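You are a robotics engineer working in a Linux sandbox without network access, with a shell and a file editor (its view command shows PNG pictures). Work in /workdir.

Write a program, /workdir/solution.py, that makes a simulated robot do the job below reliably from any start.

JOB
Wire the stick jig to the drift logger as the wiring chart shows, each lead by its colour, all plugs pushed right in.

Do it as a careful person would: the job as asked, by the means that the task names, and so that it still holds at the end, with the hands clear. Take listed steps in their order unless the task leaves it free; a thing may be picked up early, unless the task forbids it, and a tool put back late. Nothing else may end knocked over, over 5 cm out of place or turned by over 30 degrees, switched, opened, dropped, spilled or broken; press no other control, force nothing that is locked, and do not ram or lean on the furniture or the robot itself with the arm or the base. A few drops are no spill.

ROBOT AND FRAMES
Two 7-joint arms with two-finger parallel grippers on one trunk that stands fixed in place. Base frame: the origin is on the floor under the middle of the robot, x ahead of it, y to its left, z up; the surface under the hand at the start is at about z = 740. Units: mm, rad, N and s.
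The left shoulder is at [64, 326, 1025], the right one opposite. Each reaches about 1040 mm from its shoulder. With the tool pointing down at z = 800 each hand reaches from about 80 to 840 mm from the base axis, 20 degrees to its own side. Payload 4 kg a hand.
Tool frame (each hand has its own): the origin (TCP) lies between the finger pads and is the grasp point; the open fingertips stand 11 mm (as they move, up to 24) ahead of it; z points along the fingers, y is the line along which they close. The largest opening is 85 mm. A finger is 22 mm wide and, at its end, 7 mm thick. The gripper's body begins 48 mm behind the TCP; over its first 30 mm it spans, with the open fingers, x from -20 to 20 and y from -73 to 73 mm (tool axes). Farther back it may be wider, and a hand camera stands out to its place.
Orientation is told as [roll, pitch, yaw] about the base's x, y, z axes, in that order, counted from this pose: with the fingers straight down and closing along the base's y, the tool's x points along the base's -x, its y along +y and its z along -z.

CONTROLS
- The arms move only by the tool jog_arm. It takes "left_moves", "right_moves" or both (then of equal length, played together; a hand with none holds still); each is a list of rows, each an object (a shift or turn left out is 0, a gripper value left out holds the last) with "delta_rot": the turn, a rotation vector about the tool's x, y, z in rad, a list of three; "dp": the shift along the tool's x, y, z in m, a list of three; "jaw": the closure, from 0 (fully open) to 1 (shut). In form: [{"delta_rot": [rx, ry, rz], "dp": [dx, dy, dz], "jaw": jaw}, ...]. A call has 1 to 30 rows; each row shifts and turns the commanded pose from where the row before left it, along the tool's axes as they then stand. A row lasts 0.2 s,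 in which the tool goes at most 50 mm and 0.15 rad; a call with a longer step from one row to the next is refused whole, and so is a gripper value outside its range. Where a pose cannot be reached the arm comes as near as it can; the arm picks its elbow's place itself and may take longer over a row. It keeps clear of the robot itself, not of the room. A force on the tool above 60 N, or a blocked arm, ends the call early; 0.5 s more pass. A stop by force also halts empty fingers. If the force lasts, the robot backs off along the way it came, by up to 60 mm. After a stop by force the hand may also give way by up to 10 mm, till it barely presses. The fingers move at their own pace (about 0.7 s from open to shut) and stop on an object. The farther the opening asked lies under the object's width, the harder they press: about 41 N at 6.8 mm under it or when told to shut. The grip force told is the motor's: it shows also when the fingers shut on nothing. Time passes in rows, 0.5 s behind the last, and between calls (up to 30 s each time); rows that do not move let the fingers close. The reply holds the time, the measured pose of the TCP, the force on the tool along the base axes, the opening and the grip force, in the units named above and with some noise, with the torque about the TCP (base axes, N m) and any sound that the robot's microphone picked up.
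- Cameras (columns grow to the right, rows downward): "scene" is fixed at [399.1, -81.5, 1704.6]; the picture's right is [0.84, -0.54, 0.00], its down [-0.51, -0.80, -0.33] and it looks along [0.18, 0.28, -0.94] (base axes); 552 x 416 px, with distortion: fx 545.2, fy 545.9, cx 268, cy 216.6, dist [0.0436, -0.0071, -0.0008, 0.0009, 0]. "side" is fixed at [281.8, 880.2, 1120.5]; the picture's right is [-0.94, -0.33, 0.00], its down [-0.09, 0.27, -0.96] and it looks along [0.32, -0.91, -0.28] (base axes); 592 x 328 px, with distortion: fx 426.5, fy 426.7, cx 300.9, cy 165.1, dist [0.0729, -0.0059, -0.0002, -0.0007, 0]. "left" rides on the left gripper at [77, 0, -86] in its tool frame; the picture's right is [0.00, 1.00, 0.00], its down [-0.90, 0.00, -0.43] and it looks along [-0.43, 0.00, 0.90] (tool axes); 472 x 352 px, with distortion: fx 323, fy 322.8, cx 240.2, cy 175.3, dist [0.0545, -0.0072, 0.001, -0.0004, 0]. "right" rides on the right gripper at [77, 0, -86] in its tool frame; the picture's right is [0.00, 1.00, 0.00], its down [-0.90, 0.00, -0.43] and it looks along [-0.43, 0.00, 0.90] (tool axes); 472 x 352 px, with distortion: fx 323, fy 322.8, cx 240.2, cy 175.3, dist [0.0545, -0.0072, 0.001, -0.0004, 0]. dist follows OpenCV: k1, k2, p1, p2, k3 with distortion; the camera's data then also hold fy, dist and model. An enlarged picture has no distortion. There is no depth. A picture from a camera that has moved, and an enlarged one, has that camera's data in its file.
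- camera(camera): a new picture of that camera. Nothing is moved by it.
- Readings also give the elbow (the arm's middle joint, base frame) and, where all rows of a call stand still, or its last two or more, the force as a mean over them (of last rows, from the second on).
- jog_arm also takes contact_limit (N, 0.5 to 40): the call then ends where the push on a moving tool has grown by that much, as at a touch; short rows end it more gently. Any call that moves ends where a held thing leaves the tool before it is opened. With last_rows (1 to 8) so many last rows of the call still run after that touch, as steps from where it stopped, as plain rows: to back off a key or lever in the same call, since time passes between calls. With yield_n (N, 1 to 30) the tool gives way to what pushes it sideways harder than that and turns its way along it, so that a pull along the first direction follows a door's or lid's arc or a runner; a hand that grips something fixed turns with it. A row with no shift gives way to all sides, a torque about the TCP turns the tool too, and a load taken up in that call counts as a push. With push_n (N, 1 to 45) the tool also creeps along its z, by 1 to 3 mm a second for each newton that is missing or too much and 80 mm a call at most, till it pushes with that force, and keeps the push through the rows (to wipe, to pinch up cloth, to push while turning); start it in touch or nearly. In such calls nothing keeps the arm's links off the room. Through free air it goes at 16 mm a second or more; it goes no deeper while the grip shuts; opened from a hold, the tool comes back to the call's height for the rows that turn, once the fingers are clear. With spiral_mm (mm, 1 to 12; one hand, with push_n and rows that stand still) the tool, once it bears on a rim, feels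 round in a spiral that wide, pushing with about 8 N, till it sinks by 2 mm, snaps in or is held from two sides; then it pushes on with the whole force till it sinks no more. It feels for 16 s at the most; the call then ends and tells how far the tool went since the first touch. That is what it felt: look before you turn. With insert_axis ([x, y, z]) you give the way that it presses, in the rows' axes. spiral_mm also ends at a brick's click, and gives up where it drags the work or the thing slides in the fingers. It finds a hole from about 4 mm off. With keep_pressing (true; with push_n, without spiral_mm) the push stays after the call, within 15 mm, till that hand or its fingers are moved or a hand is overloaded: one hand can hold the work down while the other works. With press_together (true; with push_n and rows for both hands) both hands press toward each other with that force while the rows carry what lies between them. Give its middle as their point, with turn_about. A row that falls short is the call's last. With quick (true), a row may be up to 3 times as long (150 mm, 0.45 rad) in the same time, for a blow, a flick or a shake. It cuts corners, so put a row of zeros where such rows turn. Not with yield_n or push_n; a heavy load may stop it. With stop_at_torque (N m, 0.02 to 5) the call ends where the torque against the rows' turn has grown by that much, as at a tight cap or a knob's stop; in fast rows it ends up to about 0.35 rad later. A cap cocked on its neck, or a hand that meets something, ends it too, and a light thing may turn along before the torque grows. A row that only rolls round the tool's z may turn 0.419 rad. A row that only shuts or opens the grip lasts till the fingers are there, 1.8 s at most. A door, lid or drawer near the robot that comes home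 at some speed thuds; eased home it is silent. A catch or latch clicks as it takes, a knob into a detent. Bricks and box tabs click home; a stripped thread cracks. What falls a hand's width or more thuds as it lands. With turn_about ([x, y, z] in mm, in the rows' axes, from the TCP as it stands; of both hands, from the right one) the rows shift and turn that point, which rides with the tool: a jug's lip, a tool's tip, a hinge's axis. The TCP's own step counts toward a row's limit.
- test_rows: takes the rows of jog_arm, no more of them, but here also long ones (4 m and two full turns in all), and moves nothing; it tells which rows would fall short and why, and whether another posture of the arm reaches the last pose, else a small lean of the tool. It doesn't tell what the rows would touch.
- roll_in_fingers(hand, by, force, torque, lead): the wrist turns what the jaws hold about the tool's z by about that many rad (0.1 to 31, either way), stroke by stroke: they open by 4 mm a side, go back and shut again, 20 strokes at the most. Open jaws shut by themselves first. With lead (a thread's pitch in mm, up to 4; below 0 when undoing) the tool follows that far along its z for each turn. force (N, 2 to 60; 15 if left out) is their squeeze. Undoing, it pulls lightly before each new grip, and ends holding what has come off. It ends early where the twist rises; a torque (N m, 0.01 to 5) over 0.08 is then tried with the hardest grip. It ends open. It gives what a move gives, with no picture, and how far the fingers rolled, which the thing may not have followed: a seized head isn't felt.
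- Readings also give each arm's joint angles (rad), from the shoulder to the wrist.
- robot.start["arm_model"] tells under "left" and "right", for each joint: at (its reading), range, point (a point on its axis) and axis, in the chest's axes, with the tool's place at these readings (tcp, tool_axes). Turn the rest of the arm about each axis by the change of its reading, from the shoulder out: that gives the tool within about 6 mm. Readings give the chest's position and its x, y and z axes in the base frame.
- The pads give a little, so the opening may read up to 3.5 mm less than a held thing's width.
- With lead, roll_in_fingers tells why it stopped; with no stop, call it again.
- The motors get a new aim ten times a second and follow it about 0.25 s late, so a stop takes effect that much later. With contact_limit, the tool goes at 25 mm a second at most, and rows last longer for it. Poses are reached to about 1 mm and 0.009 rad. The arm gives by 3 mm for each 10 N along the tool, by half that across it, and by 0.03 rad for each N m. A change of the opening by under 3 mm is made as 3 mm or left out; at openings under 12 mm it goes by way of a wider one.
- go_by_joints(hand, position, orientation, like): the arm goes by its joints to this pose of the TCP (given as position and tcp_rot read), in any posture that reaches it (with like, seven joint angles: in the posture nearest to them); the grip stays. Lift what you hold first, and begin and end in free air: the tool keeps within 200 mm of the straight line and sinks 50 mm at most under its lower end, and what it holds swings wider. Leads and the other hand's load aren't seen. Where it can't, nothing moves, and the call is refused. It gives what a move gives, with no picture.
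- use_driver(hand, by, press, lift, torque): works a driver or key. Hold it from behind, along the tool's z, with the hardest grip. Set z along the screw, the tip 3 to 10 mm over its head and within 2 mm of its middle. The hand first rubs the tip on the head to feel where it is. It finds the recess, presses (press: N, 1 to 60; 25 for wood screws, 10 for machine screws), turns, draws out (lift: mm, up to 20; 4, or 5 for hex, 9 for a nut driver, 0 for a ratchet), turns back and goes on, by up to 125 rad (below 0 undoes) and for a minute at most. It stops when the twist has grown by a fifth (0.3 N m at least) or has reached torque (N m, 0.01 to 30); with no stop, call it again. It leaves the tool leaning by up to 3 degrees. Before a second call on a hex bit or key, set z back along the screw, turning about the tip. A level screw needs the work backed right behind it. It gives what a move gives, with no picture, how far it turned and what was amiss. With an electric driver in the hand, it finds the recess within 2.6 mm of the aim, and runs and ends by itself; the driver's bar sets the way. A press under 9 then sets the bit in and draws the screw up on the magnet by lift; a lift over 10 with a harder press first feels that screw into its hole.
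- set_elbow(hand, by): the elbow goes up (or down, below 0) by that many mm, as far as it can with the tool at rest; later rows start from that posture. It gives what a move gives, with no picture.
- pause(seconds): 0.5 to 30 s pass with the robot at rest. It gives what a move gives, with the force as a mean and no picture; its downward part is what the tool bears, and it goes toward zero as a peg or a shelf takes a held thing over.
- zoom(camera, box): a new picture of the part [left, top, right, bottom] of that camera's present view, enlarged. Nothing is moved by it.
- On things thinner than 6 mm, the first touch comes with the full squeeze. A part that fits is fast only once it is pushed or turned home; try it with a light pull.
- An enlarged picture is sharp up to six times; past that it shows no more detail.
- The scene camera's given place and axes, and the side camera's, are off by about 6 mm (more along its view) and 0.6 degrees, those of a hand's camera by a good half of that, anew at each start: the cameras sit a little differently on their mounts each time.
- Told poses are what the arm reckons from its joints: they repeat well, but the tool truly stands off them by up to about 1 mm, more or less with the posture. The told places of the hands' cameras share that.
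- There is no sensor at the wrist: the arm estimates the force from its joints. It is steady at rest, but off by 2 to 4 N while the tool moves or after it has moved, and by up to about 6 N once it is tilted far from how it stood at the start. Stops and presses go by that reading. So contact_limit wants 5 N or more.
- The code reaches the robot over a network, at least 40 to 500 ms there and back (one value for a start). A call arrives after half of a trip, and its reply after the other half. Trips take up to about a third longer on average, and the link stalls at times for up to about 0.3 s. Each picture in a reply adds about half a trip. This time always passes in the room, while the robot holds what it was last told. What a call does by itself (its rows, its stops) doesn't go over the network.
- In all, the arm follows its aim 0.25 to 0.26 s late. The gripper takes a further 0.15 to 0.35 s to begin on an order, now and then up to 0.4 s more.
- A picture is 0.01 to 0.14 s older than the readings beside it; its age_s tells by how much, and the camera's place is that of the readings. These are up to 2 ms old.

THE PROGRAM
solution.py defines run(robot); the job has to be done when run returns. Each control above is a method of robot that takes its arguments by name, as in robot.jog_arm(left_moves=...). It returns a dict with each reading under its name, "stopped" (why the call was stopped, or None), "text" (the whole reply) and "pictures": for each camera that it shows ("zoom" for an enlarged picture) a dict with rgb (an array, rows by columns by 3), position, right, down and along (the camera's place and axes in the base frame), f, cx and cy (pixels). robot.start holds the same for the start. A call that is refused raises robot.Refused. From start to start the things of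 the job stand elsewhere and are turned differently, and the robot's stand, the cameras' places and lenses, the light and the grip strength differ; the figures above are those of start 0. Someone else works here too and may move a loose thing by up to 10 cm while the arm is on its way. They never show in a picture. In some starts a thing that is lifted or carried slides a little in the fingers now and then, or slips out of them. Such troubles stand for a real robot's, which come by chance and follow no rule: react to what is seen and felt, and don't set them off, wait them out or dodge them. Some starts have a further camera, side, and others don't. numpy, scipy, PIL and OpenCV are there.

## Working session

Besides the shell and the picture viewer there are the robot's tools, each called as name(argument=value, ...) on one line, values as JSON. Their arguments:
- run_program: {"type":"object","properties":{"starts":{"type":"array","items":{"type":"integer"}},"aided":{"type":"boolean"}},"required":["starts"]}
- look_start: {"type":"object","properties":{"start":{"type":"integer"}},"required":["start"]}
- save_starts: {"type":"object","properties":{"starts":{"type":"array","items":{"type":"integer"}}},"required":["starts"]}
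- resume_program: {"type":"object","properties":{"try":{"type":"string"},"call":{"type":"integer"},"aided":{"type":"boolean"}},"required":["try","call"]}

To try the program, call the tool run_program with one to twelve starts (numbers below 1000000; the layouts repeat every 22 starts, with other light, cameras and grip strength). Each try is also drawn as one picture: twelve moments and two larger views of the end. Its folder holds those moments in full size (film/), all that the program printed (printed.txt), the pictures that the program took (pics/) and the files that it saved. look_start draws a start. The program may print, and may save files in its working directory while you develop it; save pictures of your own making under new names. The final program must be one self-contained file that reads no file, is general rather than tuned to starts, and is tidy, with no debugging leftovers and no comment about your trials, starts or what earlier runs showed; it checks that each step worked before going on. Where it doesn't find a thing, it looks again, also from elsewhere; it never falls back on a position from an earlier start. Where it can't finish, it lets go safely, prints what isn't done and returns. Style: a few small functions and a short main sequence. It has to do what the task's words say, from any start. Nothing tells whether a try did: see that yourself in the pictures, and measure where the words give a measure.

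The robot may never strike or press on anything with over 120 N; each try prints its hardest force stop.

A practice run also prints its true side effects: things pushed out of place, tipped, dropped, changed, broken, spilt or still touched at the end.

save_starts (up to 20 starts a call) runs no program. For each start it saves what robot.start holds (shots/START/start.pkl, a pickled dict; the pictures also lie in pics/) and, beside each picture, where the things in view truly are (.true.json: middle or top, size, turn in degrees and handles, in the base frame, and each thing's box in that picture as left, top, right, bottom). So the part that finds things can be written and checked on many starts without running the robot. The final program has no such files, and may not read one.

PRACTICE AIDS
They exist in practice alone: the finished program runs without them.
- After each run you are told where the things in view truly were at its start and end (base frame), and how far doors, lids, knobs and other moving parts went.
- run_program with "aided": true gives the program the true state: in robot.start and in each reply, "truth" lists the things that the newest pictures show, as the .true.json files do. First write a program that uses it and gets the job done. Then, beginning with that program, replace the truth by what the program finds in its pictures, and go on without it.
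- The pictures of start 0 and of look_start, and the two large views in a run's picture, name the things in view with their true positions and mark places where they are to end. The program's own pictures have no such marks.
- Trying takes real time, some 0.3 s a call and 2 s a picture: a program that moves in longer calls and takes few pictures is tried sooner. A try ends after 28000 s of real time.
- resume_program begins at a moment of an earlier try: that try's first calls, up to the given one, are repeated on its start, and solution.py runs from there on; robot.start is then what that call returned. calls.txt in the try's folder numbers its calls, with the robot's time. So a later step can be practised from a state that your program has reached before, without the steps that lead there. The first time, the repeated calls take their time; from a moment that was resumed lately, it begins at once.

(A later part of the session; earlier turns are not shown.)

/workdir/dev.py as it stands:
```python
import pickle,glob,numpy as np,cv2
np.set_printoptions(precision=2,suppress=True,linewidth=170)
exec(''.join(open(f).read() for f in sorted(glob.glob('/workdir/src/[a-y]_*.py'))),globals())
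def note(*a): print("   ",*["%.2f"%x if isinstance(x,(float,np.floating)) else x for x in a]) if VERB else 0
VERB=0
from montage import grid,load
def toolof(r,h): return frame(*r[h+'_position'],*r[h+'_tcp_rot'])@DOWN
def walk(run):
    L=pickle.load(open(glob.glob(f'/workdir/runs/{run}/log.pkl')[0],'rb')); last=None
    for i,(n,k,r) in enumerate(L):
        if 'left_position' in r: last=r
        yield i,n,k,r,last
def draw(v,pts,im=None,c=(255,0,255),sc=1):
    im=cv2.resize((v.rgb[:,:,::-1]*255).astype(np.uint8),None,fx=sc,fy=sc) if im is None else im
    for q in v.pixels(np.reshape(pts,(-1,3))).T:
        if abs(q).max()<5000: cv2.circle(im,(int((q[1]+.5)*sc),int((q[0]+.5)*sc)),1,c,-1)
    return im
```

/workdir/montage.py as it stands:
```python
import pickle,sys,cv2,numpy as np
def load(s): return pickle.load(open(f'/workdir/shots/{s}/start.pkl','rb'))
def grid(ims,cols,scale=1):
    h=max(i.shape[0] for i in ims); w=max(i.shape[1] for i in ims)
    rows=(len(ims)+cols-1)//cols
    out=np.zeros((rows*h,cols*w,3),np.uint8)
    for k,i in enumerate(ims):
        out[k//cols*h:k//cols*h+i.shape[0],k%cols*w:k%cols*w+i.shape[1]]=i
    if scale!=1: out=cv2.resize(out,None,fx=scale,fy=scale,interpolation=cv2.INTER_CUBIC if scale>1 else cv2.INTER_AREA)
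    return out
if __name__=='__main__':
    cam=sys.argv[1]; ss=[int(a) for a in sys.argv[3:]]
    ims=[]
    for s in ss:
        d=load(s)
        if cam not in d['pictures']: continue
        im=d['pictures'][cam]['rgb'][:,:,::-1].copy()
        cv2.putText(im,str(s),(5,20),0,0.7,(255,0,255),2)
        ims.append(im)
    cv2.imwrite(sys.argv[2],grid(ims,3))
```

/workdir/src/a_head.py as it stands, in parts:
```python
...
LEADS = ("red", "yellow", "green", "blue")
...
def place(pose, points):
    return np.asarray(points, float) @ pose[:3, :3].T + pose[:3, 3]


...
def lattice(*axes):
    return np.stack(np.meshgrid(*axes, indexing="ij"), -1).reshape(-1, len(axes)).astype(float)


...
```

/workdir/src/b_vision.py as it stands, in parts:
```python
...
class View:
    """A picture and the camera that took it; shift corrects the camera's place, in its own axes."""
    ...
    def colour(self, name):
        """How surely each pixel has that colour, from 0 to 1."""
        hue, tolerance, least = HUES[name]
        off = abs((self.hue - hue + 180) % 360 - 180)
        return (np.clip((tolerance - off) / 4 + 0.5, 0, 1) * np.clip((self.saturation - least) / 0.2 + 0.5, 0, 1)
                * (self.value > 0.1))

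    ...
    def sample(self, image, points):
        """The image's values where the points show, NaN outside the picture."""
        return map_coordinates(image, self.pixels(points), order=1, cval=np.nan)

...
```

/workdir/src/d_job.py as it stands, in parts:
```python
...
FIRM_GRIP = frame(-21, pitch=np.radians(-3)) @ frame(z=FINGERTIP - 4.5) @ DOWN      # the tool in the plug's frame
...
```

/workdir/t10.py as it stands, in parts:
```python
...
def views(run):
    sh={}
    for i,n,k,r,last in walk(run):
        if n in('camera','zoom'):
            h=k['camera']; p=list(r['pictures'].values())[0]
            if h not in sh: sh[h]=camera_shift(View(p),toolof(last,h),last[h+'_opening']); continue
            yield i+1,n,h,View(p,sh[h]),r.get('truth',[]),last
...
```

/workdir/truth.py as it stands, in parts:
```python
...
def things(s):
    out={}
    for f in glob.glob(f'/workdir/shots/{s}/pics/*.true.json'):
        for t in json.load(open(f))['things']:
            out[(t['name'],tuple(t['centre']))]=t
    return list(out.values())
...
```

```bash
cd /workdir && cat src/d_job.py
```

```text
# ---------------------------------------------------------------- the bench

Grasp = namedtuple("Grasp", "tool opening width")
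FIRM_GRIP = frame(-21, pitch=np.radians(-3)) @ frame(z=FINGERTIP - 4.5) @ DOWN      # the tool in the plug's frame


class Bench:
    """What is known of the boxes, and which sockets (box, number) have their plug."""

    def __init__(self, chart):
        self.chart, self.boxes, self.filled = chart, {}, set()

    def update(self, view, *names):
        """Looks for the boxes in a view; tells whether all were seen."""
        seen = {name: find_box(view, name) for name in names}
        self.boxes.update({name: pose for name, pose in seen.items() if pose is not None})
        return all(pose is not None for pose in seen.values())

    def socket(self, name, number):
        return self.boxes[name] @ frame(y=(1.5 - number) * SOCKET_PITCH)

    def clearance(self, points):
        """Least distance of the points from the boxes and the plugs in them."""
        solids = [(box @ frame(BOX_DEPTH / 2, z=BOX_TOP - BOX_HEIGHT / 2), (BOX_DEPTH / 2, BOX_WIDTH / 2, BOX_HEIGHT / 2))
                  for box in self.boxes.values()]
        solids += [(self.socket(*slot) @ frame(-22), (22, PLUG_RADIUS, PLUG_RADIUS)) for slot in self.filled]
        return min(np.linalg.norm(np.maximum(abs(local(pose, points)) - half, 0), axis=-1).min() for pose, half in solids)

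    def is_plugged(self, view, plug):
        """Whether a plug seen in the view is one that sits in a socket."""
        middle = view.pixels(place(plug, (-13, 0, 0)))
        return any(np.linalg.norm(view.pixels(place(self.socket(*slot), (-15, 0, 0))) - middle) < 18 for slot in self.filled)


def calibrate(hand):
    for ahead in (365, 320):
        hand.go(frame(ahead, 35 + 265 * hand.side, TABLE + 70, yaw=hand.side * np.pi / 2) @ DOWN, width=85)
        shift = camera_shift(hand.look(), hand.pose, hand.reading("opening"))
        if shift is not None:
            hand.camera_shift = shift
            break
    hand.park()


def study_chart(hand):
    for across in (80, 180, -20):
        chart = read_chart(hand.look_from(frame(560, across, TABLE + 280, pitch=-1.0) @ DOWN))
        if chart:
            return chart
    raise Setback("the wiring chart was not found")


def locate_boxes(hand, bench):
    missing = {"jig", "logger"}
    for ahead, across in itertools.product((540, 460), (70, 180, -40)):
        view = hand.look_from(frame(ahead, across, TABLE + 280, pitch=-0.3) @ DOWN)
        missing = {name for name in missing if not bench.update(view, name)}
        if not missing:
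            return
    raise Setback(f"the {missing.pop()} was not found")


def loose_plugs(view, bench, colour):
    return [plug for plug in find_plugs(view, colour) if not bench.is_plugged(view, plug)]


def search_plug(hand, bench, colour, name):
    """The plug of a lead that is to go into that box, seen from high up."""
    middle = (bench.boxes["jig"][1, 3] + bench.boxes["logger"][1, 3]) / 2
    for ahead, outward in ((580, 150), (580, 280), (580, 20), (440, 150), (440, 280), (440, 20), (580, -110)):
        view = hand.look_from(frame(ahead, middle + hand.side * outward, TABLE + 240, pitch=0.1, yaw=hand.side * np.pi / 2) @ DOWN)
        bench.update(view, name)
        plugs = loose_plugs(view, bench, colour)
        if name == "jig":
            plugs = [plug for plug in plugs if plug[1, 3] > middle - 60]
        if plugs:
            return max(plugs, key=lambda plug: plug[1, 3] * hand.side)
    raise Setback(f"the {colour} plug was not found")


def inspect_plug(hand, bench, colour, name):
    """Brings the camera close over the plug; gives its pose and that view."""
    plug = search_plug(hand, bench, colour, name)
    for _ in range(3):
        turn = np.clip((hand.side * heading(plug) + np.pi / 2) % (2 * np.pi) - np.pi / 2, 0.3, 3.4) * hand.side
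        hand.go(frame(*place(plug, (-13, 0, 120)), yaw=turn) @ frame(-35) @ DOWN, width=40)
        view = hand.look()
        plugs = loose_plugs(view, bench, colour)
        if not plugs:
            break
        plug, before = min(plugs, key=lambda seen: gap(seen, plug)[0]), plug
        if gap(plug, before)[0] < 25:
            note('plug', colour, plug[:3, 3], np.degrees(heading(plug)))
            return plug, view
    raise Setback(f"the {colour} plug is no longer where it was seen")


# ---------------------------------------------------------------- taking a plug

def finger_outline(opening):
    """Points on the outside of the fingers and their links, in the tool's frame."""
    back = np.arange(-FINGERTIP, 100, 4)
    knots = (-24, -17, -13, 13, 18, 64, 82, 100)
    wide = np.interp(back, knots, (13, 13, 20, 22, 38, 63, 52, 38)) + (opening - 12) / 2
    deep = np.interp(back, knots, (11, 11, 11, 11, 14, 18, 20, 20))
    return np.concatenate([np.c_[x * deep, y * wide, -back] for x in (-1, 0, 1) for y in (-1, 1)])


def beside(pose, along, inner, outer):
    """Points on the table to both sides of a lying plug or cable."""
    across = np.arange(inner, outer + 0.1)
    points = place(pose, lattice(np.arange(*along, 1.5), np.r_[across, -across], [0]))
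    return points * (1, 1, 0) + (TABLE + CABLE_RADIUS) * UP


def lead_map(view):
    return np.max([view.colour(colour) for colour in LEADS], 0)


def within_reach(hand, pose):
    return not -1.9 < hand.side * heading(pose) < -0.15


def firm_grasp(hand, view, bench, plug):
    """The grasp by which a plug can be pushed in, if there is room for it."""
    leads = lead_map(view)
    for opening in (24, 19):
        tool = plug @ FIRM_GRIP
        free = not (view.sample(leads, beside(plug, (-35, 1), 9.5, opening / 2 + 8)) > 0.5).any()
        if free and within_reach(hand, plug) and bench.clearance(place(tool, finger_outline(opening))) > 3:
            return Grasp(tool, opening, 2 * PLUG_RADIUS)
    return None


def makeshift_grasps(hand, view, bench, colour, plug):
    """Grasps that will do to move a plug out of a tight place, the better ones first."""
    leads = lead_map(view)
    bodies = [(plug @ frame(along), PLUG_RADIUS) for along in (-13, -20, -6)]
    cables = [(pose, CABLE_RADIUS) for pose in trace_cable(view, colour, plug)[1:]]
    styles = [(body, lean, 0.0) for lean in (0, 8, -8, 14, -14, 20, -20) for body in bodies]
    styles += [(cable, 0, 0.0) for cable in cables] + [(body, 0, 4.0) for body in bodies]
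    for (pose, radius), lean, lift in styles:
        pose = pose if within_reach(hand, pose) else pose @ frame(yaw=np.pi)
        opening, lean = 2 * radius + 9, np.radians(lean)
        reach = (radius - 0.4 - lift - (radius + 7) * abs(np.sin(lean))) / np.cos(lean)
        tool = pose @ frame(roll=lean) @ frame(z=FINGERTIP - reach) @ DOWN
        ground = beside(pose, (-12, 12.1), radius + 3.5, opening / 2 + 8)
        taken = view.thick(leads, ground) if lift else view.sample(leads, ground) > 0.5
        if not taken.any() and bench.clearance(place(tool, finger_outline(opening))) > 3:
            note('makeshift', radius, np.degrees(lean), lift)
            yield Grasp(tool, opening, 2 * radius)


def close_on(hand, grasp):
    """Comes down along the fingers and shuts them; checks by the opening what they hold."""
    hand.go(grasp.tool @ frame(z=-75), width=grasp.opening)
    hand.go(grasp.tool @ frame(z=-30), 15, within=2)
    hand.head_for(grasp.tool, 4, contact_limit=8)
    note('down', local(grasp.tool, hand.pose[:3, 3]))
    if gap(hand.pose, grasp.tool)[0] > 3:
        raise Setback("something is in the way of the fingers")
    if not -3.5 < hand.open_to(0) - grasp.width < 1.5:
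        raise Setback(f"the fingers shut to {hand.reading('opening')} mm")


def lay_down(hand, tool, opening):
    """Lets go of what the hand holds, just over the table."""
    hand.rise(85)
    hand.go(frame(z=60) @ tool, 20)
    hand.go(frame(z=20) @ tool, 15)
    hand.head_for(frame(z=2) @ tool, 4, contact_limit=8)
    hand.open_to(opening)
    hand.head_for(hand.pose @ frame(z=-70), 20)


def free_spot(hand, view, bench, plug):
    """A pose near the plug's where it can be taken firmly and stays clear of the sockets' leads."""
    leads, best, least = lead_map(view), None, np.inf
    outward = hand.side * np.pi / 2
    turn = outward + np.clip((heading(plug) - outward + np.pi) % (2 * np.pi) - np.pi, -0.4, 0.4)
    for x, y in lattice(np.arange(-120, 61, 6), np.arange(-40, 41, 10)):
        spot = frame(*(plug[:3, 3] + (x, y, 0)), yaw=turn)
        crowd = np.nan_to_num(view.sample(leads, beside(spot, (-45, 10), 0, 24)), nan=0.15).mean()
        tight = max(0, 18 - bench.clearance(place(spot @ FIRM_GRIP, finger_outline(24))))
        cost = 2000 * crowd + 20 * tight + np.hypot(x, y) + max(0, y * hand.side)
        if cost < least:
            best, least = spot, cost
    return best


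def move_clear(hand, view, bench, colour, plug, attempt):
    """Moves a plug to where it can be taken firmly."""
    grasps = list(itertools.islice(makeshift_grasps(hand, view, bench, colour, plug), attempt + 1))
    if not grasps:
        raise Setback(f"there is no room to take the {colour} plug")
    grasp, spot = grasps[attempt % len(grasps)], free_spot(hand, view, bench, plug)
    note('relocate', colour, spot[:3, 3] - plug[:3, 3])
    close_on(hand, grasp)
    hand.go(hand.pose @ frame(z=-30), 10)
    lay_down(hand, spot @ np.linalg.inv(plug) @ grasp.tool, grasp.opening)


def take_plug(hand, colour, plug, grasp):
    """Takes the plug firmly; gives the tool's pose in the plug's frame."""
    for _ in range(2):
        close_on(hand, grasp)
        x, y, z = local(hand.pose, plug[:3, 3])
        held = hand.pose @ np.linalg.inv(FIRM_GRIP)
        held = held @ frame(z=TABLE + PLUG_RADIUS - held[2, 3])
        ahead = plug_front(hand.look_between_fingers(), colour, held)
        note('ahead', ahead, hand.reading("opening"))
        if ahead is None:
            break
        if -2 < ahead < 3:
            return np.linalg.inv(held @ frame(ahead)) @ hand.pose
        hand.open_to(grasp.opening)
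        grasp = grasp._replace(tool=held @ frame(ahead) @ FIRM_GRIP)
    raise Setback(f"the {colour} plug does not sit right in the fingers")


# ---------------------------------------------------------------- plugging in

def pressing_pose(hand, box, across):
    """The shut fingers' edge on the box's top, the hand leaning well out of the other's way."""
    lean = frame(yaw=np.radians(-62) * hand.side) @ frame(pitch=np.radians(-42)) @ frame(yaw=-hand.side * np.pi / 2)
    return box @ frame(53, across, BOX_TOP) @ lean @ DOWN @ frame(0, 7 * hand.side, -FINGERTIP)


def pressing_way(hand):
    """Down and a little toward the shoulder: the arm gives that way, so the box is pressed and not shoved."""
    toward = (np.array([64, 328 * hand.side, 0]) - hand.pose[:3, 3]) * (1, 1, 0)
    way = 0.33 * toward / np.linalg.norm(toward) - UP
    return way / np.linalg.norm(way)


def stand_by(hand, bench, name):
    hand.go(frame(-110, 190 * hand.side, 130) @ pressing_pose(hand, bench.boxes[name], 0), width=0, within=20)


def hold_down(hand, bench, name, number):
    """Presses on the box in line with the socket."""
    hand.go(frame(-15, 0, 100) @ pressing_pose(hand, bench.boxes[name], 60 * hand.side))
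    if not bench.update(hand.look(), name):
        raise Setback(f"the {name} is no longer where it was seen")
    box, across = bench.boxes[name], (1.5 - number) * SOCKET_PITCH
    if name == "jig":
        across = np.sign(across) * max(abs(across), 36)              # beside the stick
    pose = pressing_pose(hand, box, across)
    hand.go(frame(z=60) @ pose)
    hand.go(frame(z=4) @ pose, 15)
    hand.tare()
    stopped = hand.jog([{}] * 6, push_n=HOLD_FORCE, keep_pressing=True, insert_axis=(pressing_way(hand) @ pose[:3, :3]).tolist())
    note('hold', hand.reading("force") - hand.idle_force, hand.pose[:3, 3] - pose[:3, 3])
    if stopped or abs(hand.pose[2, 3] - pose[2, 3]) > 6:
        raise Setback(f"the {name} could not be held down")


def let_box_go(hand, bench, name):
    if hand.pose[2, 3] < TABLE + BOX_HEIGHT + 30:
        hand.nudge(-60 * pressing_way(hand), 8)
    hand.rise(BOX_HEIGHT + 90)
    stand_by(hand, bench, name)


def leaning(hand, socket, depth, grip):
    """The tool's pose with the held plug's front that deep before the socket, leaning away from the other hand."""
    return socket @ frame(depth, roll=np.radians(-30) * hand.side) @ grip


def enter(hand, socket, colour, grip):
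    """Lines the pin up with the socket's ring and leads it in; gives the socket's pose as seen."""
    hand.go(leaning(hand, socket, -PIN - 8, grip), 10, within=1.5)
    view = hand.look_between_fingers()
    slid = plug_front(view, colour, hand.pose @ np.linalg.inv(grip))
    note('slid', slid)
    if slid is None or abs(slid) > 1.5:
        raise Setback(f"the {colour} plug slid in the fingers")
    seen = find_socket(view, socket)
    socket = socket if seen is None else seen
    hand.go(leaning(hand, socket, -PIN - 4, grip), 4, within=0.8)
    hand.tare()

    def depth():
        return PIN + local(socket, (hand.pose @ np.linalg.inv(grip))[:3, 3])[0]

    note('before', local(socket, (hand.pose @ np.linalg.inv(grip))[:3, 3]))
    hand.nudge(13 * socket[:3, 0], 1.5, contact_limit=8)
    note('depth', depth(), hand.reading('force') - hand.idle_force)
    if depth() < 3.5:
        hand.jog([{}] * 3, push_n=10, spiral_mm=4, insert_axis=(socket[:3, 0] @ hand.pose[:3, :3]).tolist())
        note('spiral', depth(), local(socket, (hand.pose @ np.linalg.inv(grip))[:3, 3]), hand.reply['text'][-300:])
    if depth() < 3.5:
        raise Setback(f"the {colour} plug missed its socket")
    return socket


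def push_home(hand, socket):
    """Pushes the plug right in, eases off and lets go."""
    hand.bear(PUSH_FORCE * socket[:3, 0])
    hand.bear(np.zeros(3))
    hand.open_to(22)
    hand.head_for(hand.pose @ frame(z=-70), 15)


def plug_gaps(hand, bench, name, numbers):
    """Seen from above, how far each of these sockets' plugs stands off the box; None where there is none."""
    over = np.mean([bench.socket(name, number)[:3, 3] for number in numbers], 0)
    over = frame(*over, yaw=heading(bench.boxes[name])) @ frame(-12, 30 * hand.side, 130, yaw=hand.side * np.pi / 2)
    view, gaps = hand.look_from(over @ DOWN), []
    bench.update(view, name)
    for number in numbers:
        socket = bench.socket(name, number)
        plug, quality = fit_plug(view, view.colour(bench.chart[name][number]), np.array([*socket[:2, 3], heading(socket)]),
                                 socket[2, 3], (5.0, 3.0, 1.5, 0.8))
        x, y, _ = local(socket, plug[:3, 3])
        note('gap', name, number, -x, y, quality, np.degrees(gap(plug, socket)[1]))
        gaps.append(-x if quality > 0.5 and abs(y) < 5 and -x < PIN else None)
    return gaps


def plug_in(worker, holder, bench, name, number, attempt):
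    """One go at bringing a loose plug into its socket."""
    colour = bench.chart[name][number]
    plug, view = inspect_plug(worker, bench, colour, name)
    grasp = firm_grasp(worker, view, bench, plug)
    if grasp is None:
        move_clear(worker, view, bench, colour, plug, attempt)
        return
    grip = take_plug(worker, colour, plug, grasp)
    try:
        worker.go(frame(z=65) @ worker.pose, 15)
        worker.go(frame(z=35) @ leaning(worker, bench.socket(name, number), -60, grip), 20)
        hold_down(holder, bench, name, number)
        worker.go(frame(z=10) @ leaning(worker, bench.socket(name, number), -35, grip), 15)
        push_home(worker, enter(worker, bench.socket(name, number), colour, grip))
    except Setback:
        worker.nudge(-25 * bench.boxes[name][:3, 0])
        let_box_go(holder, bench, name)
        if worker.reading("opening") > 6:
            lay_down(worker, plug @ grip, grasp.opening)
        raise
    let_box_go(holder, bench, name)


def push_again(worker, holder, bench, name, number, short):
    """Takes hold of a plug that sits short in its socket and pushes it right in."""
    try:
        worker.go(leaning(worker, bench.socket(name, number), -short, FIRM_GRIP) @ frame(40, 0, -90), width=20)
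        hold_down(holder, bench, name, number)
        socket = bench.socket(name, number)
        tool = leaning(worker, socket, -short, FIRM_GRIP)
        worker.tare()
        close_on(worker, Grasp(tool, 20, 2 * PLUG_RADIUS))
        push_home(worker, socket)
    finally:
        let_box_go(holder, bench, name)


def connect(worker, holder, bench, name, number):
    """Works on one socket till its plug is seen to be right in."""
    short, moves = None, 0
    for attempt in range(4):
        try:
            if short is None:
                plug_in(worker, holder, bench, name, number, attempt)
            else:
                push_again(worker, holder, bench, name, number, short)
            short, = plug_gaps(worker, bench, name, [number])
        except Setback as setback:
            note('SETBACK', setback)
            worker.open_to(max(22, worker.reading("opening")))
            worker.rise(170)
        if short is not None:
            bench.filled.add((name, number))
            if short < 2:
                return
    raise Setback(f"the {bench.chart[name][number]} plug is not right in the {name}")


def run(robot):
    left, right = Hand(robot, "left"), Hand(robot, "right")
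    try:
        for hand in (right, left):
            hand.park()
            calibrate(hand)
        bench = Bench(study_chart(left))
        locate_boxes(left, bench)
        left.park()
        for name, worker, holder in (("jig", left, right), ("logger", right, left)):
            stand_by(holder, bench, name)
            for number in range(4)[::-worker.side]:
                connect(worker, holder, bench, name, number)
            holder.park()
            worker.park()
        print("All four leads are wired as the chart shows.")
    except Setback as setback:
        print(f"Not done: {setback}.")
    for hand in (left, right):
        hand.park()
```

View /workdir/start0/pics/000_scene.png

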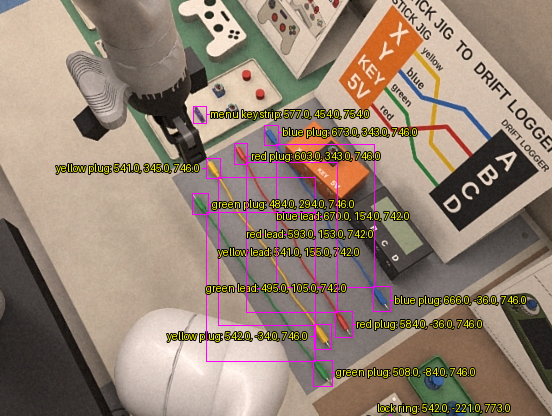

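```bash
cd /workdir && ls runs shots | head -80 && cat truth.py t12.py t10.py && ls runs/014_start0 && cat runs/014_start0/notes.txt
```

```text
runs:
003_start0
004_start0
005_start0
006_start0
007_start0
008_start17
008_start2
008_start20
008_start4
008_start5
008_start7
009_start0
010_start0
011_start0
012_start0
013_start0
014_start0
015_start0

shots:
0
1
10
11
12
13
14
15
16
17
18
19
2
20
21
22
23
24
25
26
27
28
29
3
30
31
32
33
34
35
36
37
38
39
4
5
6
7
8
9
import json,glob,pickle
def things(s):
    out={}
    for f in glob.glob(f'/workdir/shots/{s}/pics/*.true.json'):
        for t in json.load(open(f))['things']:
            out[(t['name'],tuple(t['centre']))]=t
    return list(out.values())
if __name__=='__main__':
  names=set()
  for s in range(40):
    T=things(s); d=pickle.load(open(f'shots/{s}/start.pkl','rb'))
    names|={t['name'] for t in T}
    print(s,d['left_position'],d['left_tcp_rot'],d['right_position'],d['right_tcp_rot'],d['chest position'],list(d['pictures']))
    if s<24:
      for c in 'blue red yellow green'.split():
        print('    ',c,[(t['centre'],t['yaw'],t['tilt']) for t in T if t['name']==c+' plug'])
      print('    ',[(t['name'],t['centre'],t['yaw']) for t in T if t['name'] in('lock ring','button pad')])
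  print(names)
from t10 import *
import sys
ims=[]
for run in sys.argv[1:]:
  for i,n,h,v,T,last in views(run):
    if n=='zoom':
        held=toolof(last,h)@np.linalg.inv(FIRM_GRIP)
        c=max(LEADS,key=lambda c:np.nansum(v.sample(v.colour(c),place(held,lattice(np.arange(-20,0),[-2,0,2],[0])))))
        print(run,i,c,plug_ends(v,c,held),round(held[2,3],1)); ims.append(cv2.applyColorMap((v.colour(c)*255).astype(np.uint8),2)[:,140:332])
cv2.imwrite('tmp/a.png',grid(ims,8))
from dev import *
import sys,collections
def views(run):
    sh={}
    for i,n,k,r,last in walk(run):
        if n in('camera','zoom'):
            h=k['camera']; p=list(r['pictures'].values())[0]
            if h not in sh: sh[h]=camera_shift(View(p),toolof(last,h),last[h+'_opening']); continue
            yield i+1,n,h,View(p,sh[h]),r.get('truth',[]),last
if __name__=='__main__':
  D=collections.defaultdict(list)
  for run in ['008_start%d'%s for s in(2,4,5,7,17,20)]+['013*']:
    seen=0
    for i,n,h,v,T,last in views(run):
        if n!='camera' or i>140: continue
        for name,tn in(('jig','stick jig'),('logger','drift logger')):
            B=find_box(v,name)
            if B is None: continue
            t=[t for t in T if t['name']==tn]
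            if t: D[name+' truth centre'].append(np.r_[local(B,t[0]['centre'])[:2],t[0]['yaw']+90-np.degrees(heading(B))])
            eye=local(B,v.eye); o=np.arange(-5,5,.1)
            def meas(key,img,a,b,n):
                pr=edge(a,b,np.array(n)*.8,9)[None]+o[:,None,None,None]*np.array(n)
                sc=v.contrast(img,place(B,pr))
                if sc.max()>.25: D[name+' '+key].append([np.average(o,weights=np.clip(sc-.6*sc.max(),0,None))])
            im=v.colour('orange') if name=='jig' else -v.light
            for key,a,b,n,sn in(('near',(0,-60),(0,60),(-1,0,0),eye[0]<0),('far',(74,-60),(74,60),(1,0,0),eye[0]>74),('left',(8,72),(66,72),(0,1,0),eye[1]>72),('right',(8,-72),(66,-72),(0,-1,0),eye[1]<-72)):
                z=-34.5 if sn else 31.5; meas(key+(' bottom' if sn else ' top'),im,a+(z,),b+(z,),n)
            n0,f0,w,z,im=(31,67,19.5,32.5,-im) if name=='jig' else (30.5,67,53,31.5,v.light)
            for key,a,b,n in(('p near',(n0,-w+3),(n0,w-3),(-1,0,0)),('p far',(f0,-w+3),(f0,w-3),(1,0,0)),('p left',(n0+3,w),(f0-3,w),(0,1,0)),('p right',(n0+3,-w),(f0-3,-w),(0,-1,0))):
                meas(key,im,a+(z,),b+(z,),n)
  for k in sorted(D): print(k,len(D[k]),np.median(D[k],0),np.std(D[k],0))
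calls.txt
film
film.png
log.pkl
notes.txt
pics
printed.txt
solution.py
  3 park right [-0.3  0.2 -0.5  1.8  0.1  1.2  1.3]
  5 shift [ 0.4 -1.1  1.9] 0.54
  8 park right [-0.3  0.2 -0.5  1.8  0.1  1.2  1.3]
 11 park left [-0.6  0.2 -0.5  1.8  0.1  1.2  1.6]
 13 shift [ 0.5 -1.2  1.9] 0.74
 16 park left [-0.6  0.2 -0.5  1.8  0.1  1.2  1.6]
 20 jig 0.76 [680.3 214.5  11.1]
 20 logger 0.81 [698.6  51.6  -0.2]
 23 park left [-0.6  0.2 -0.5  1.8  0.1  1.2  1.6]
 26 jig 0.77 [680.  213.5  10.8]
 28 plug red [603. 353. 746.] 87.14
 31 down [-0.  -0.3  0.2]
 33 ahead 0.60 12.0
 37 jig 0.86 [680.8 216.2  10.1]
 40 hold [-0.2  3.2 19.1] [-2.6 -1.  -2.7]
 43 slid 0.40
 43 ring 0.65 [-1.8 -2.3  0. ]
 44 before [-15.7  -0.1  -0.3]
 45 depth 5.70 [-4.6  0.2  0.3]
 51 bear left 6 [23.9  3.2 -1.1] [667.9 173.7 791.9]
 57 bear left 6 [ 1.8  1.9 -0.7] [667.1 173.5 790.6]
 64 jig 0.93 [680.7 213.4  11.1]
 64 gap jig 3 0.12 0.71 0.94 0.86
 66 jig 0.76 [680.5 213.4  10.8]
 68 plug green [481.4 303.8 746. ] 93.67
 71 down [-0.5 -0.6 -0. ]
 73 ahead 1.10 12.0
 77 jig 0.83 [680.9 215.2  11. ]
 80 hold [ 2.3  0.7 19.2] [-1.3 -2.1 -2.7]
 83 slid -0.10
 83 ring 0.63 [-2.5 -1.6  0. ]
 84 before [-16.1  -0.5   0.6]
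 85 depth 5.42 [-5.9  0.   0.9]
 91 bear left 6 [23.   3.2 -0.9] [661.4 204.2 791.7]
 95 bear left 4 [2.4 1.2 1.1] [661.  203.8 791.1]
102 jig 0.87 [680.9 213.7  10.7]
102 gap jig 2 1.16 0.72 0.88 2.76
104 jig 0.75 [680.5 213.3  10.6]
106 plug blue [672.7 352.8 746. ] 88.63
109 down [-0.2 -0.3 -0.7]
111 ahead 1.60 11.6
115 jig 0.85 [669.3 185.7  32.6]
116 short right 14.98 0.07
117 short right 11.94 0.05
118 short right 11.20 0.05
127 SETBACK the right hand cannot reach [695. 234. 889.]
131 jig 0.75 [669.6 191.8  27.2]
133 plug blue [672.4 358.6 746. ] 88.10
136 down [-1.5 -0.2 -0.3]
138 ahead 0.30 12.0
142 jig 0.85 [671.9 196.4  24.9]
145 hold [ 2.2  2.7 19.4] [-1.6 -1.8 -2.6]
148 slid -0.40
148 ring 0.56 [-3.6 -1.6  0. ]
149 short left 1.32 0.01
150 before [-15.7  -0.2  -0.7]
151 stopped left stopped in row 9 (left hand): the force on the tool changed by as much as was asked; the commanded pose now lies on the row's line, as far along as the tool got
151 depth 3.74 [-0.1  0.4  0.4]
156 bear left 5 [21.   8.9 -1.8] [631.9 204.1 792.3]
160 bear left 4 [ 1.6  0.1 -1. ] [632.3 206.  795.3]
167 jig 0.79 [671.3 194.3  25.3]
167 gap jig 1 1.68 1.14 0.24 32.37
169 jig 0.72 [670.6 193.9  25.2]
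173 jig 0.32 [647.9 182.1  25.8]
179 jig 0.05 [603.  215.6  -2.8]
181 jig 0.08 [643.1 181.3  -7.9]
182 short left 8.71 0.01
184 SETBACK the blue plug is no longer where it was seen
188 jig 0.72 [671.1 194.3  25.2]
192 jig 0.28 [647.3 183.8  24. ]
198 jig 0.07 [602.  224.  -18.4]
200 jig 0.21 [625.7 202.5 -16.7]
201 short left 7.51 0.02
203 SETBACK the blue plug is no longer where it was seen
208 park left [-0.6  0.2 -0.5  1.8  0.1  1.2  1.6]
211 park right [-0.3  0.2 -0.5  1.8  0.1  1.2  1.3]
```

```bash
cd /workdir && cat > t13.py <<'E'
from dev import *
import sys,pickle
ims=[]
for s in map(int,sys.argv[1:]):
    d=pickle.load(open(f'shots/{s}/start.pkl','rb'))
    v=View(d['pictures']['scene'])
    from truth import things
    T=things(s)
    ys=[t['centre'][1] for t in T if t['name'].endswith(' lead')]
    y0=np.mean(ys)
    P=lattice(np.arange(800,400,-1.25),np.arange(y0+290,y0-290,-1.25),[746])
    im=np.stack([v.sample(np.asarray(d['pictures']['scene']['rgb'],np.float32)[...,c],P) for c in (2,1,0)],-1).reshape(320,-1,3)
    im=np.nan_to_num(im).astype(np.uint8).copy(); cv2.putText(im,str(s),(3,20),0,.8,(255,0,255),2); ims.append(im[:, :464])
cv2.imwrite('tmp/a.png',grid(ims,3))
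E
python3 t13.py 0 1 2 3 4 5 6 7 8 9 10 11; cp tmp/a.png tmp/b.png; python3 t13.py 12 13 14 15 16 17 18 19 20 21
```

```text
(no output)
```

View /workdir/tmp/b.png

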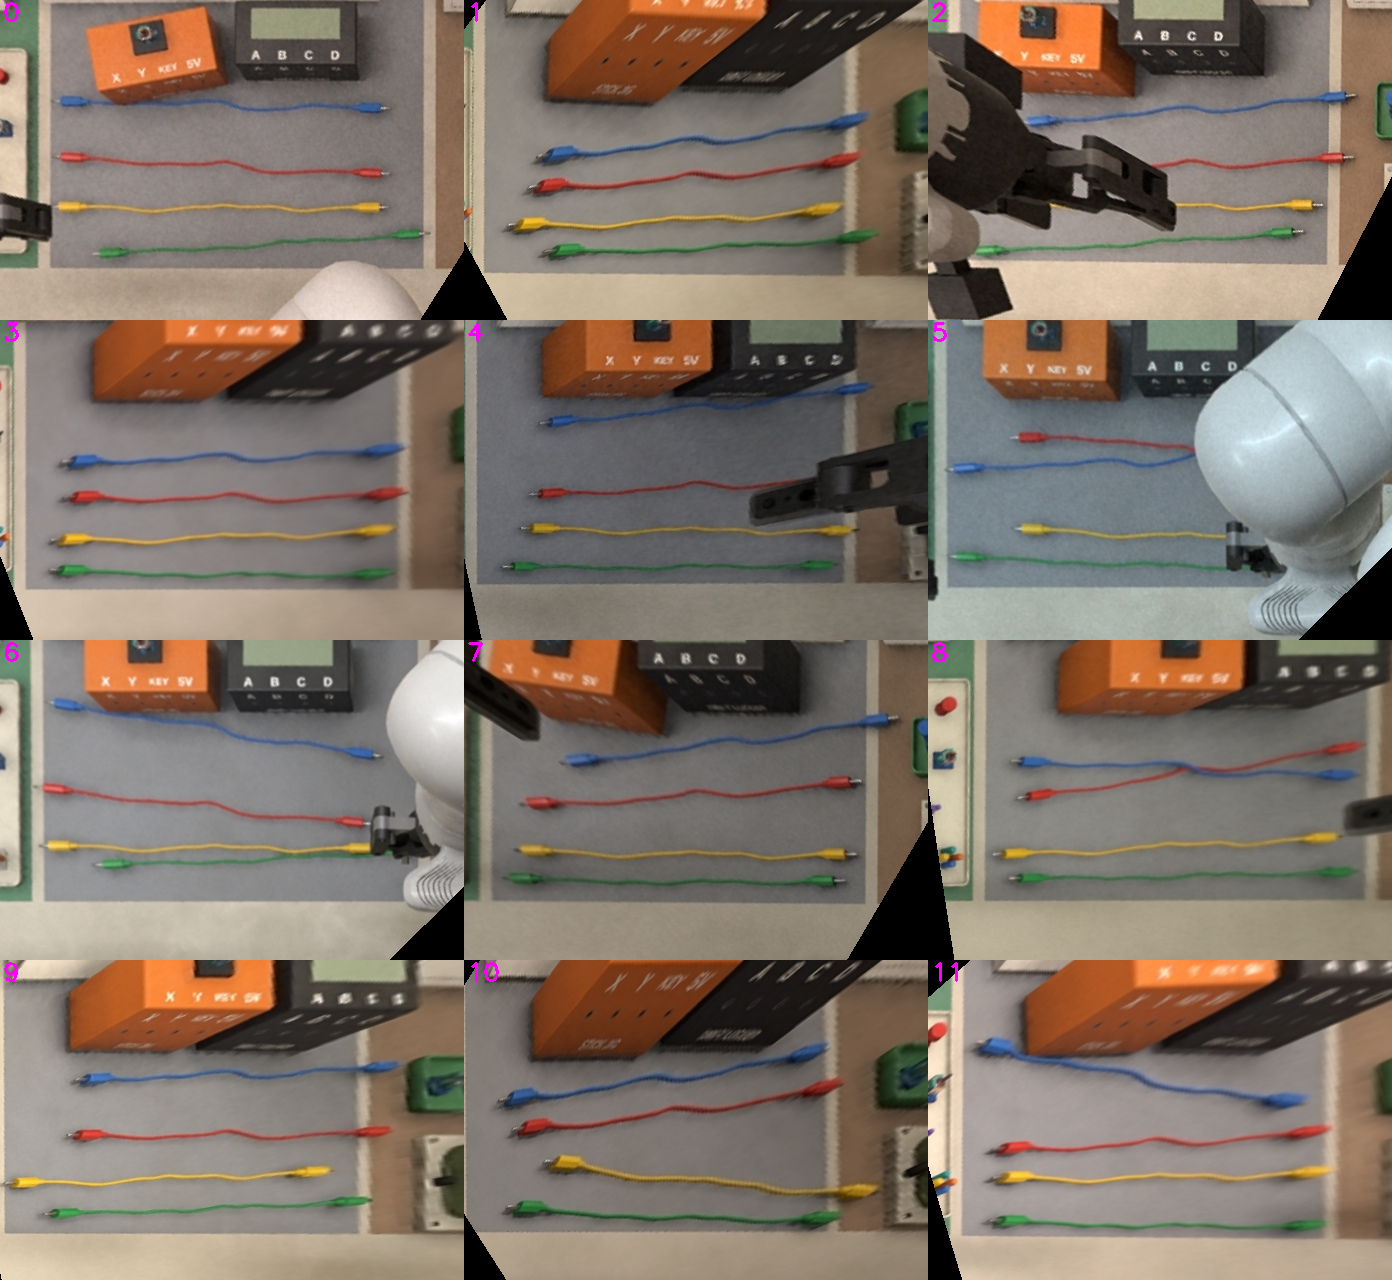

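View /workdir/tmp/a.png

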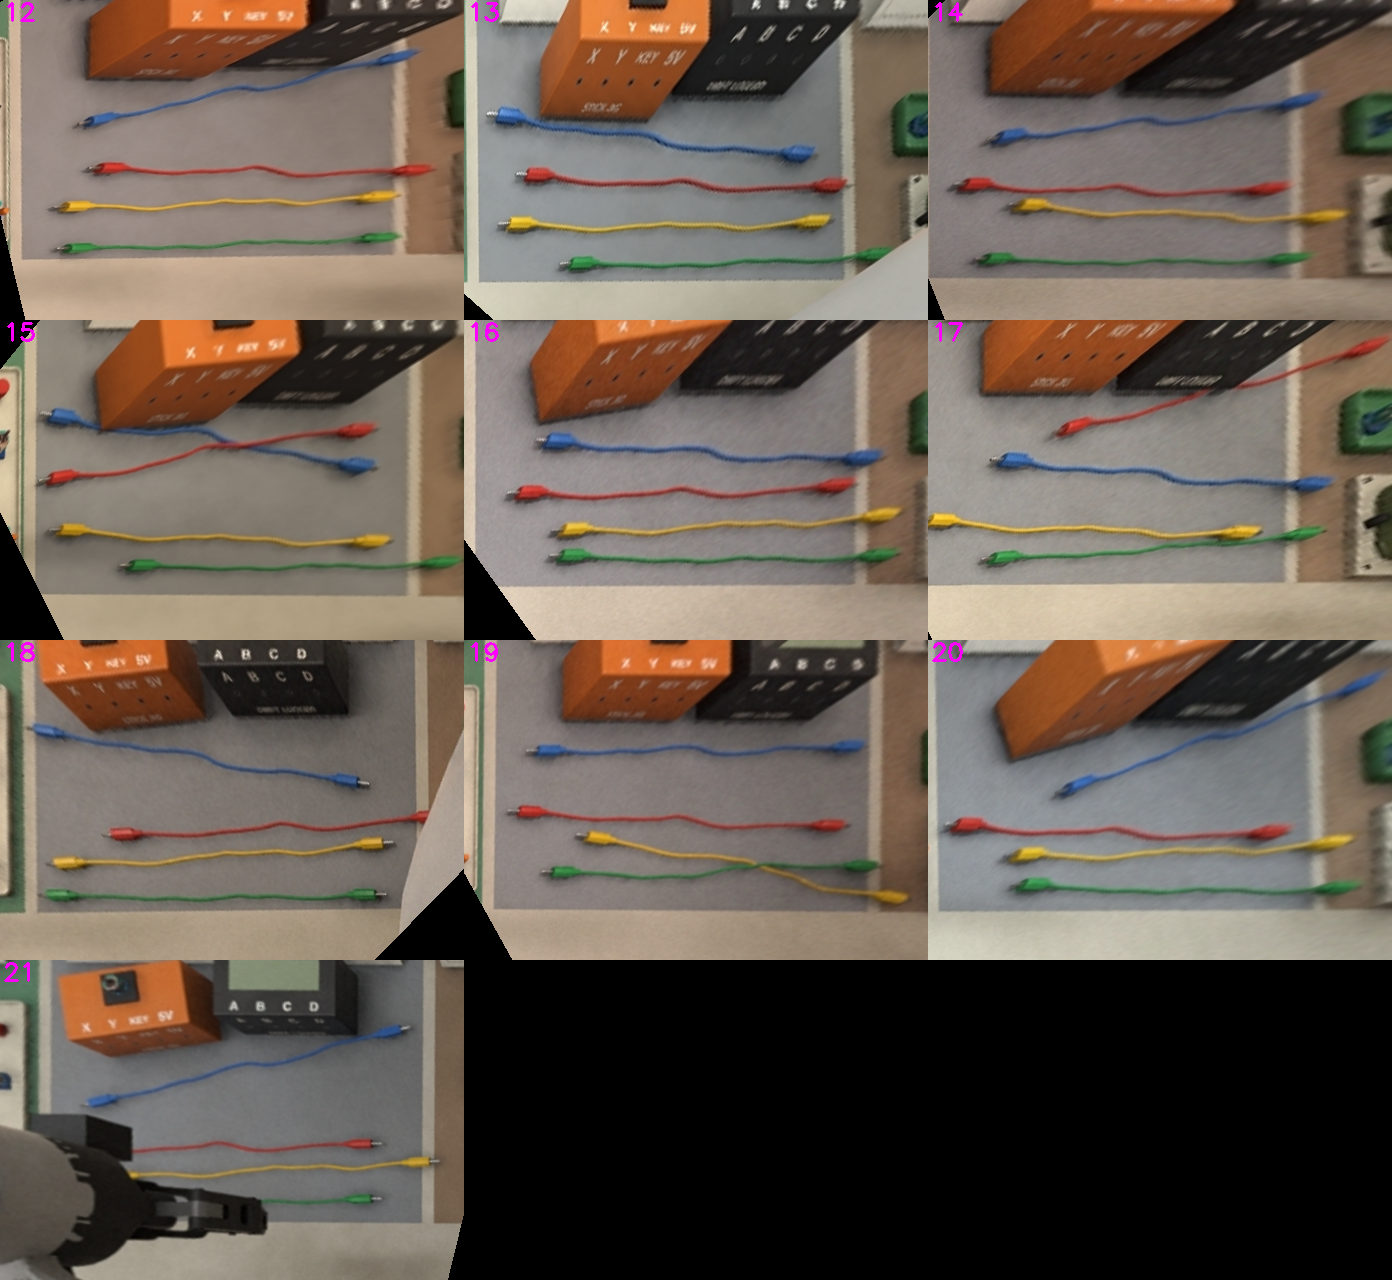

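```bash
cd /workdir && cat > t14.py <<'E'
from t10 import *
import sys
ims=[]
for run in sys.argv[1:]:
  for i,n,h,v,T,last in views(run):
    if n=='zoom':
        held=toolof(last,h)@np.linalg.inv(FIRM_GRIP)
        c=max(LEADS,key=lambda c:np.nansum(v.sample(v.colour(c),place(held,lattice(np.arange(-20,0),[-2,0,2],[0])))))
        P=lattice(np.arange(30,-56,-.25),np.arange(16,-16,-.25),[0])
        im=np.stack([v.sample(v.rgb[...,k],place(held,P)) for k in (2,1,0)],-1).reshape(344,-1,3)
        im=(np.nan_to_num(im)**.7*255).astype(np.uint8).copy()
        m=np.nan_to_num(v.sample(v.colour(c),place(held,P))).reshape(344,-1)
        w=m.sum(1)*.25
        print(i,c,' '.join('%d'%round(x) for x in w[112::8]))
        for x in (0,-26,-37): cv2.line(im,(0,int((30-x)*4)),(12,int((30-x)*4)),(255,0,255),1)
        cv2.putText(im,str(i),(3,16),0,.6,(255,0,255),2)
        ims.append(im)
cv2.imwrite('tmp/a.png',grid(ims,8))
E
python3 t14.py 014_start0 013_start0
```

```text
33 red 11 14 15 15 15 15 14 14 14 13 13 13 13 12 11 11 8 7 7 6 4 4 4 4 4 0 0 0 0
43 red 12 15 15 15 14 14 12 12 11 11 11 11 10 10 11 9 7 6 6 5 4 4 4 4 4 0 0 0 0
73 green 9 10 10 10 10 9 9 9 10 11 11 11 11 10 9 8 7 7 6 5 4 4 4 4 4 0 0 0 0
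83 green 9 9 9 9 3 0 4 4 6 8 9 9 8 8 7 7 7 6 6 5 4 4 4 4 4 0 0 0 0
111 blue 9 11 11 11 11 11 11 11 11 11 11 4 0 0 0 0 0 0 0 0 0 0 0 0 0 0 0 0 0
138 blue 6 9 11 11 12 12 12 12 12 12 10 8 7 8 7 6 6 4 4 4 4 4 4 4 4 0 0 0 0
148 blue 4 8 10 11 5 4 4 4 3 4 7 6 8 9 8 6 7 8 6 4 4 4 7 16 13 0 0 0 0
33 red 10 13 15 15 15 15 14 14 14 13 13 13 13 12 11 11 8 7 6 6 4 4 4 4 4 0 0 0 0
44 red 10 14 15 15 15 14 13 12 12 11 11 11 11 10 10 11 8 7 6 6 4 4 4 4 4 4 0 0 0
90 green 8 10 10 10 10 9 9 9 10 11 11 11 11 10 9 8 7 7 6 5 4 4 4 4 4 0 0 0 0
101 green 8 9 9 9 3 0 4 4 4 7 8 6 6 8 7 8 7 6 6 5 4 4 4 4 4 0 0 0 0
```

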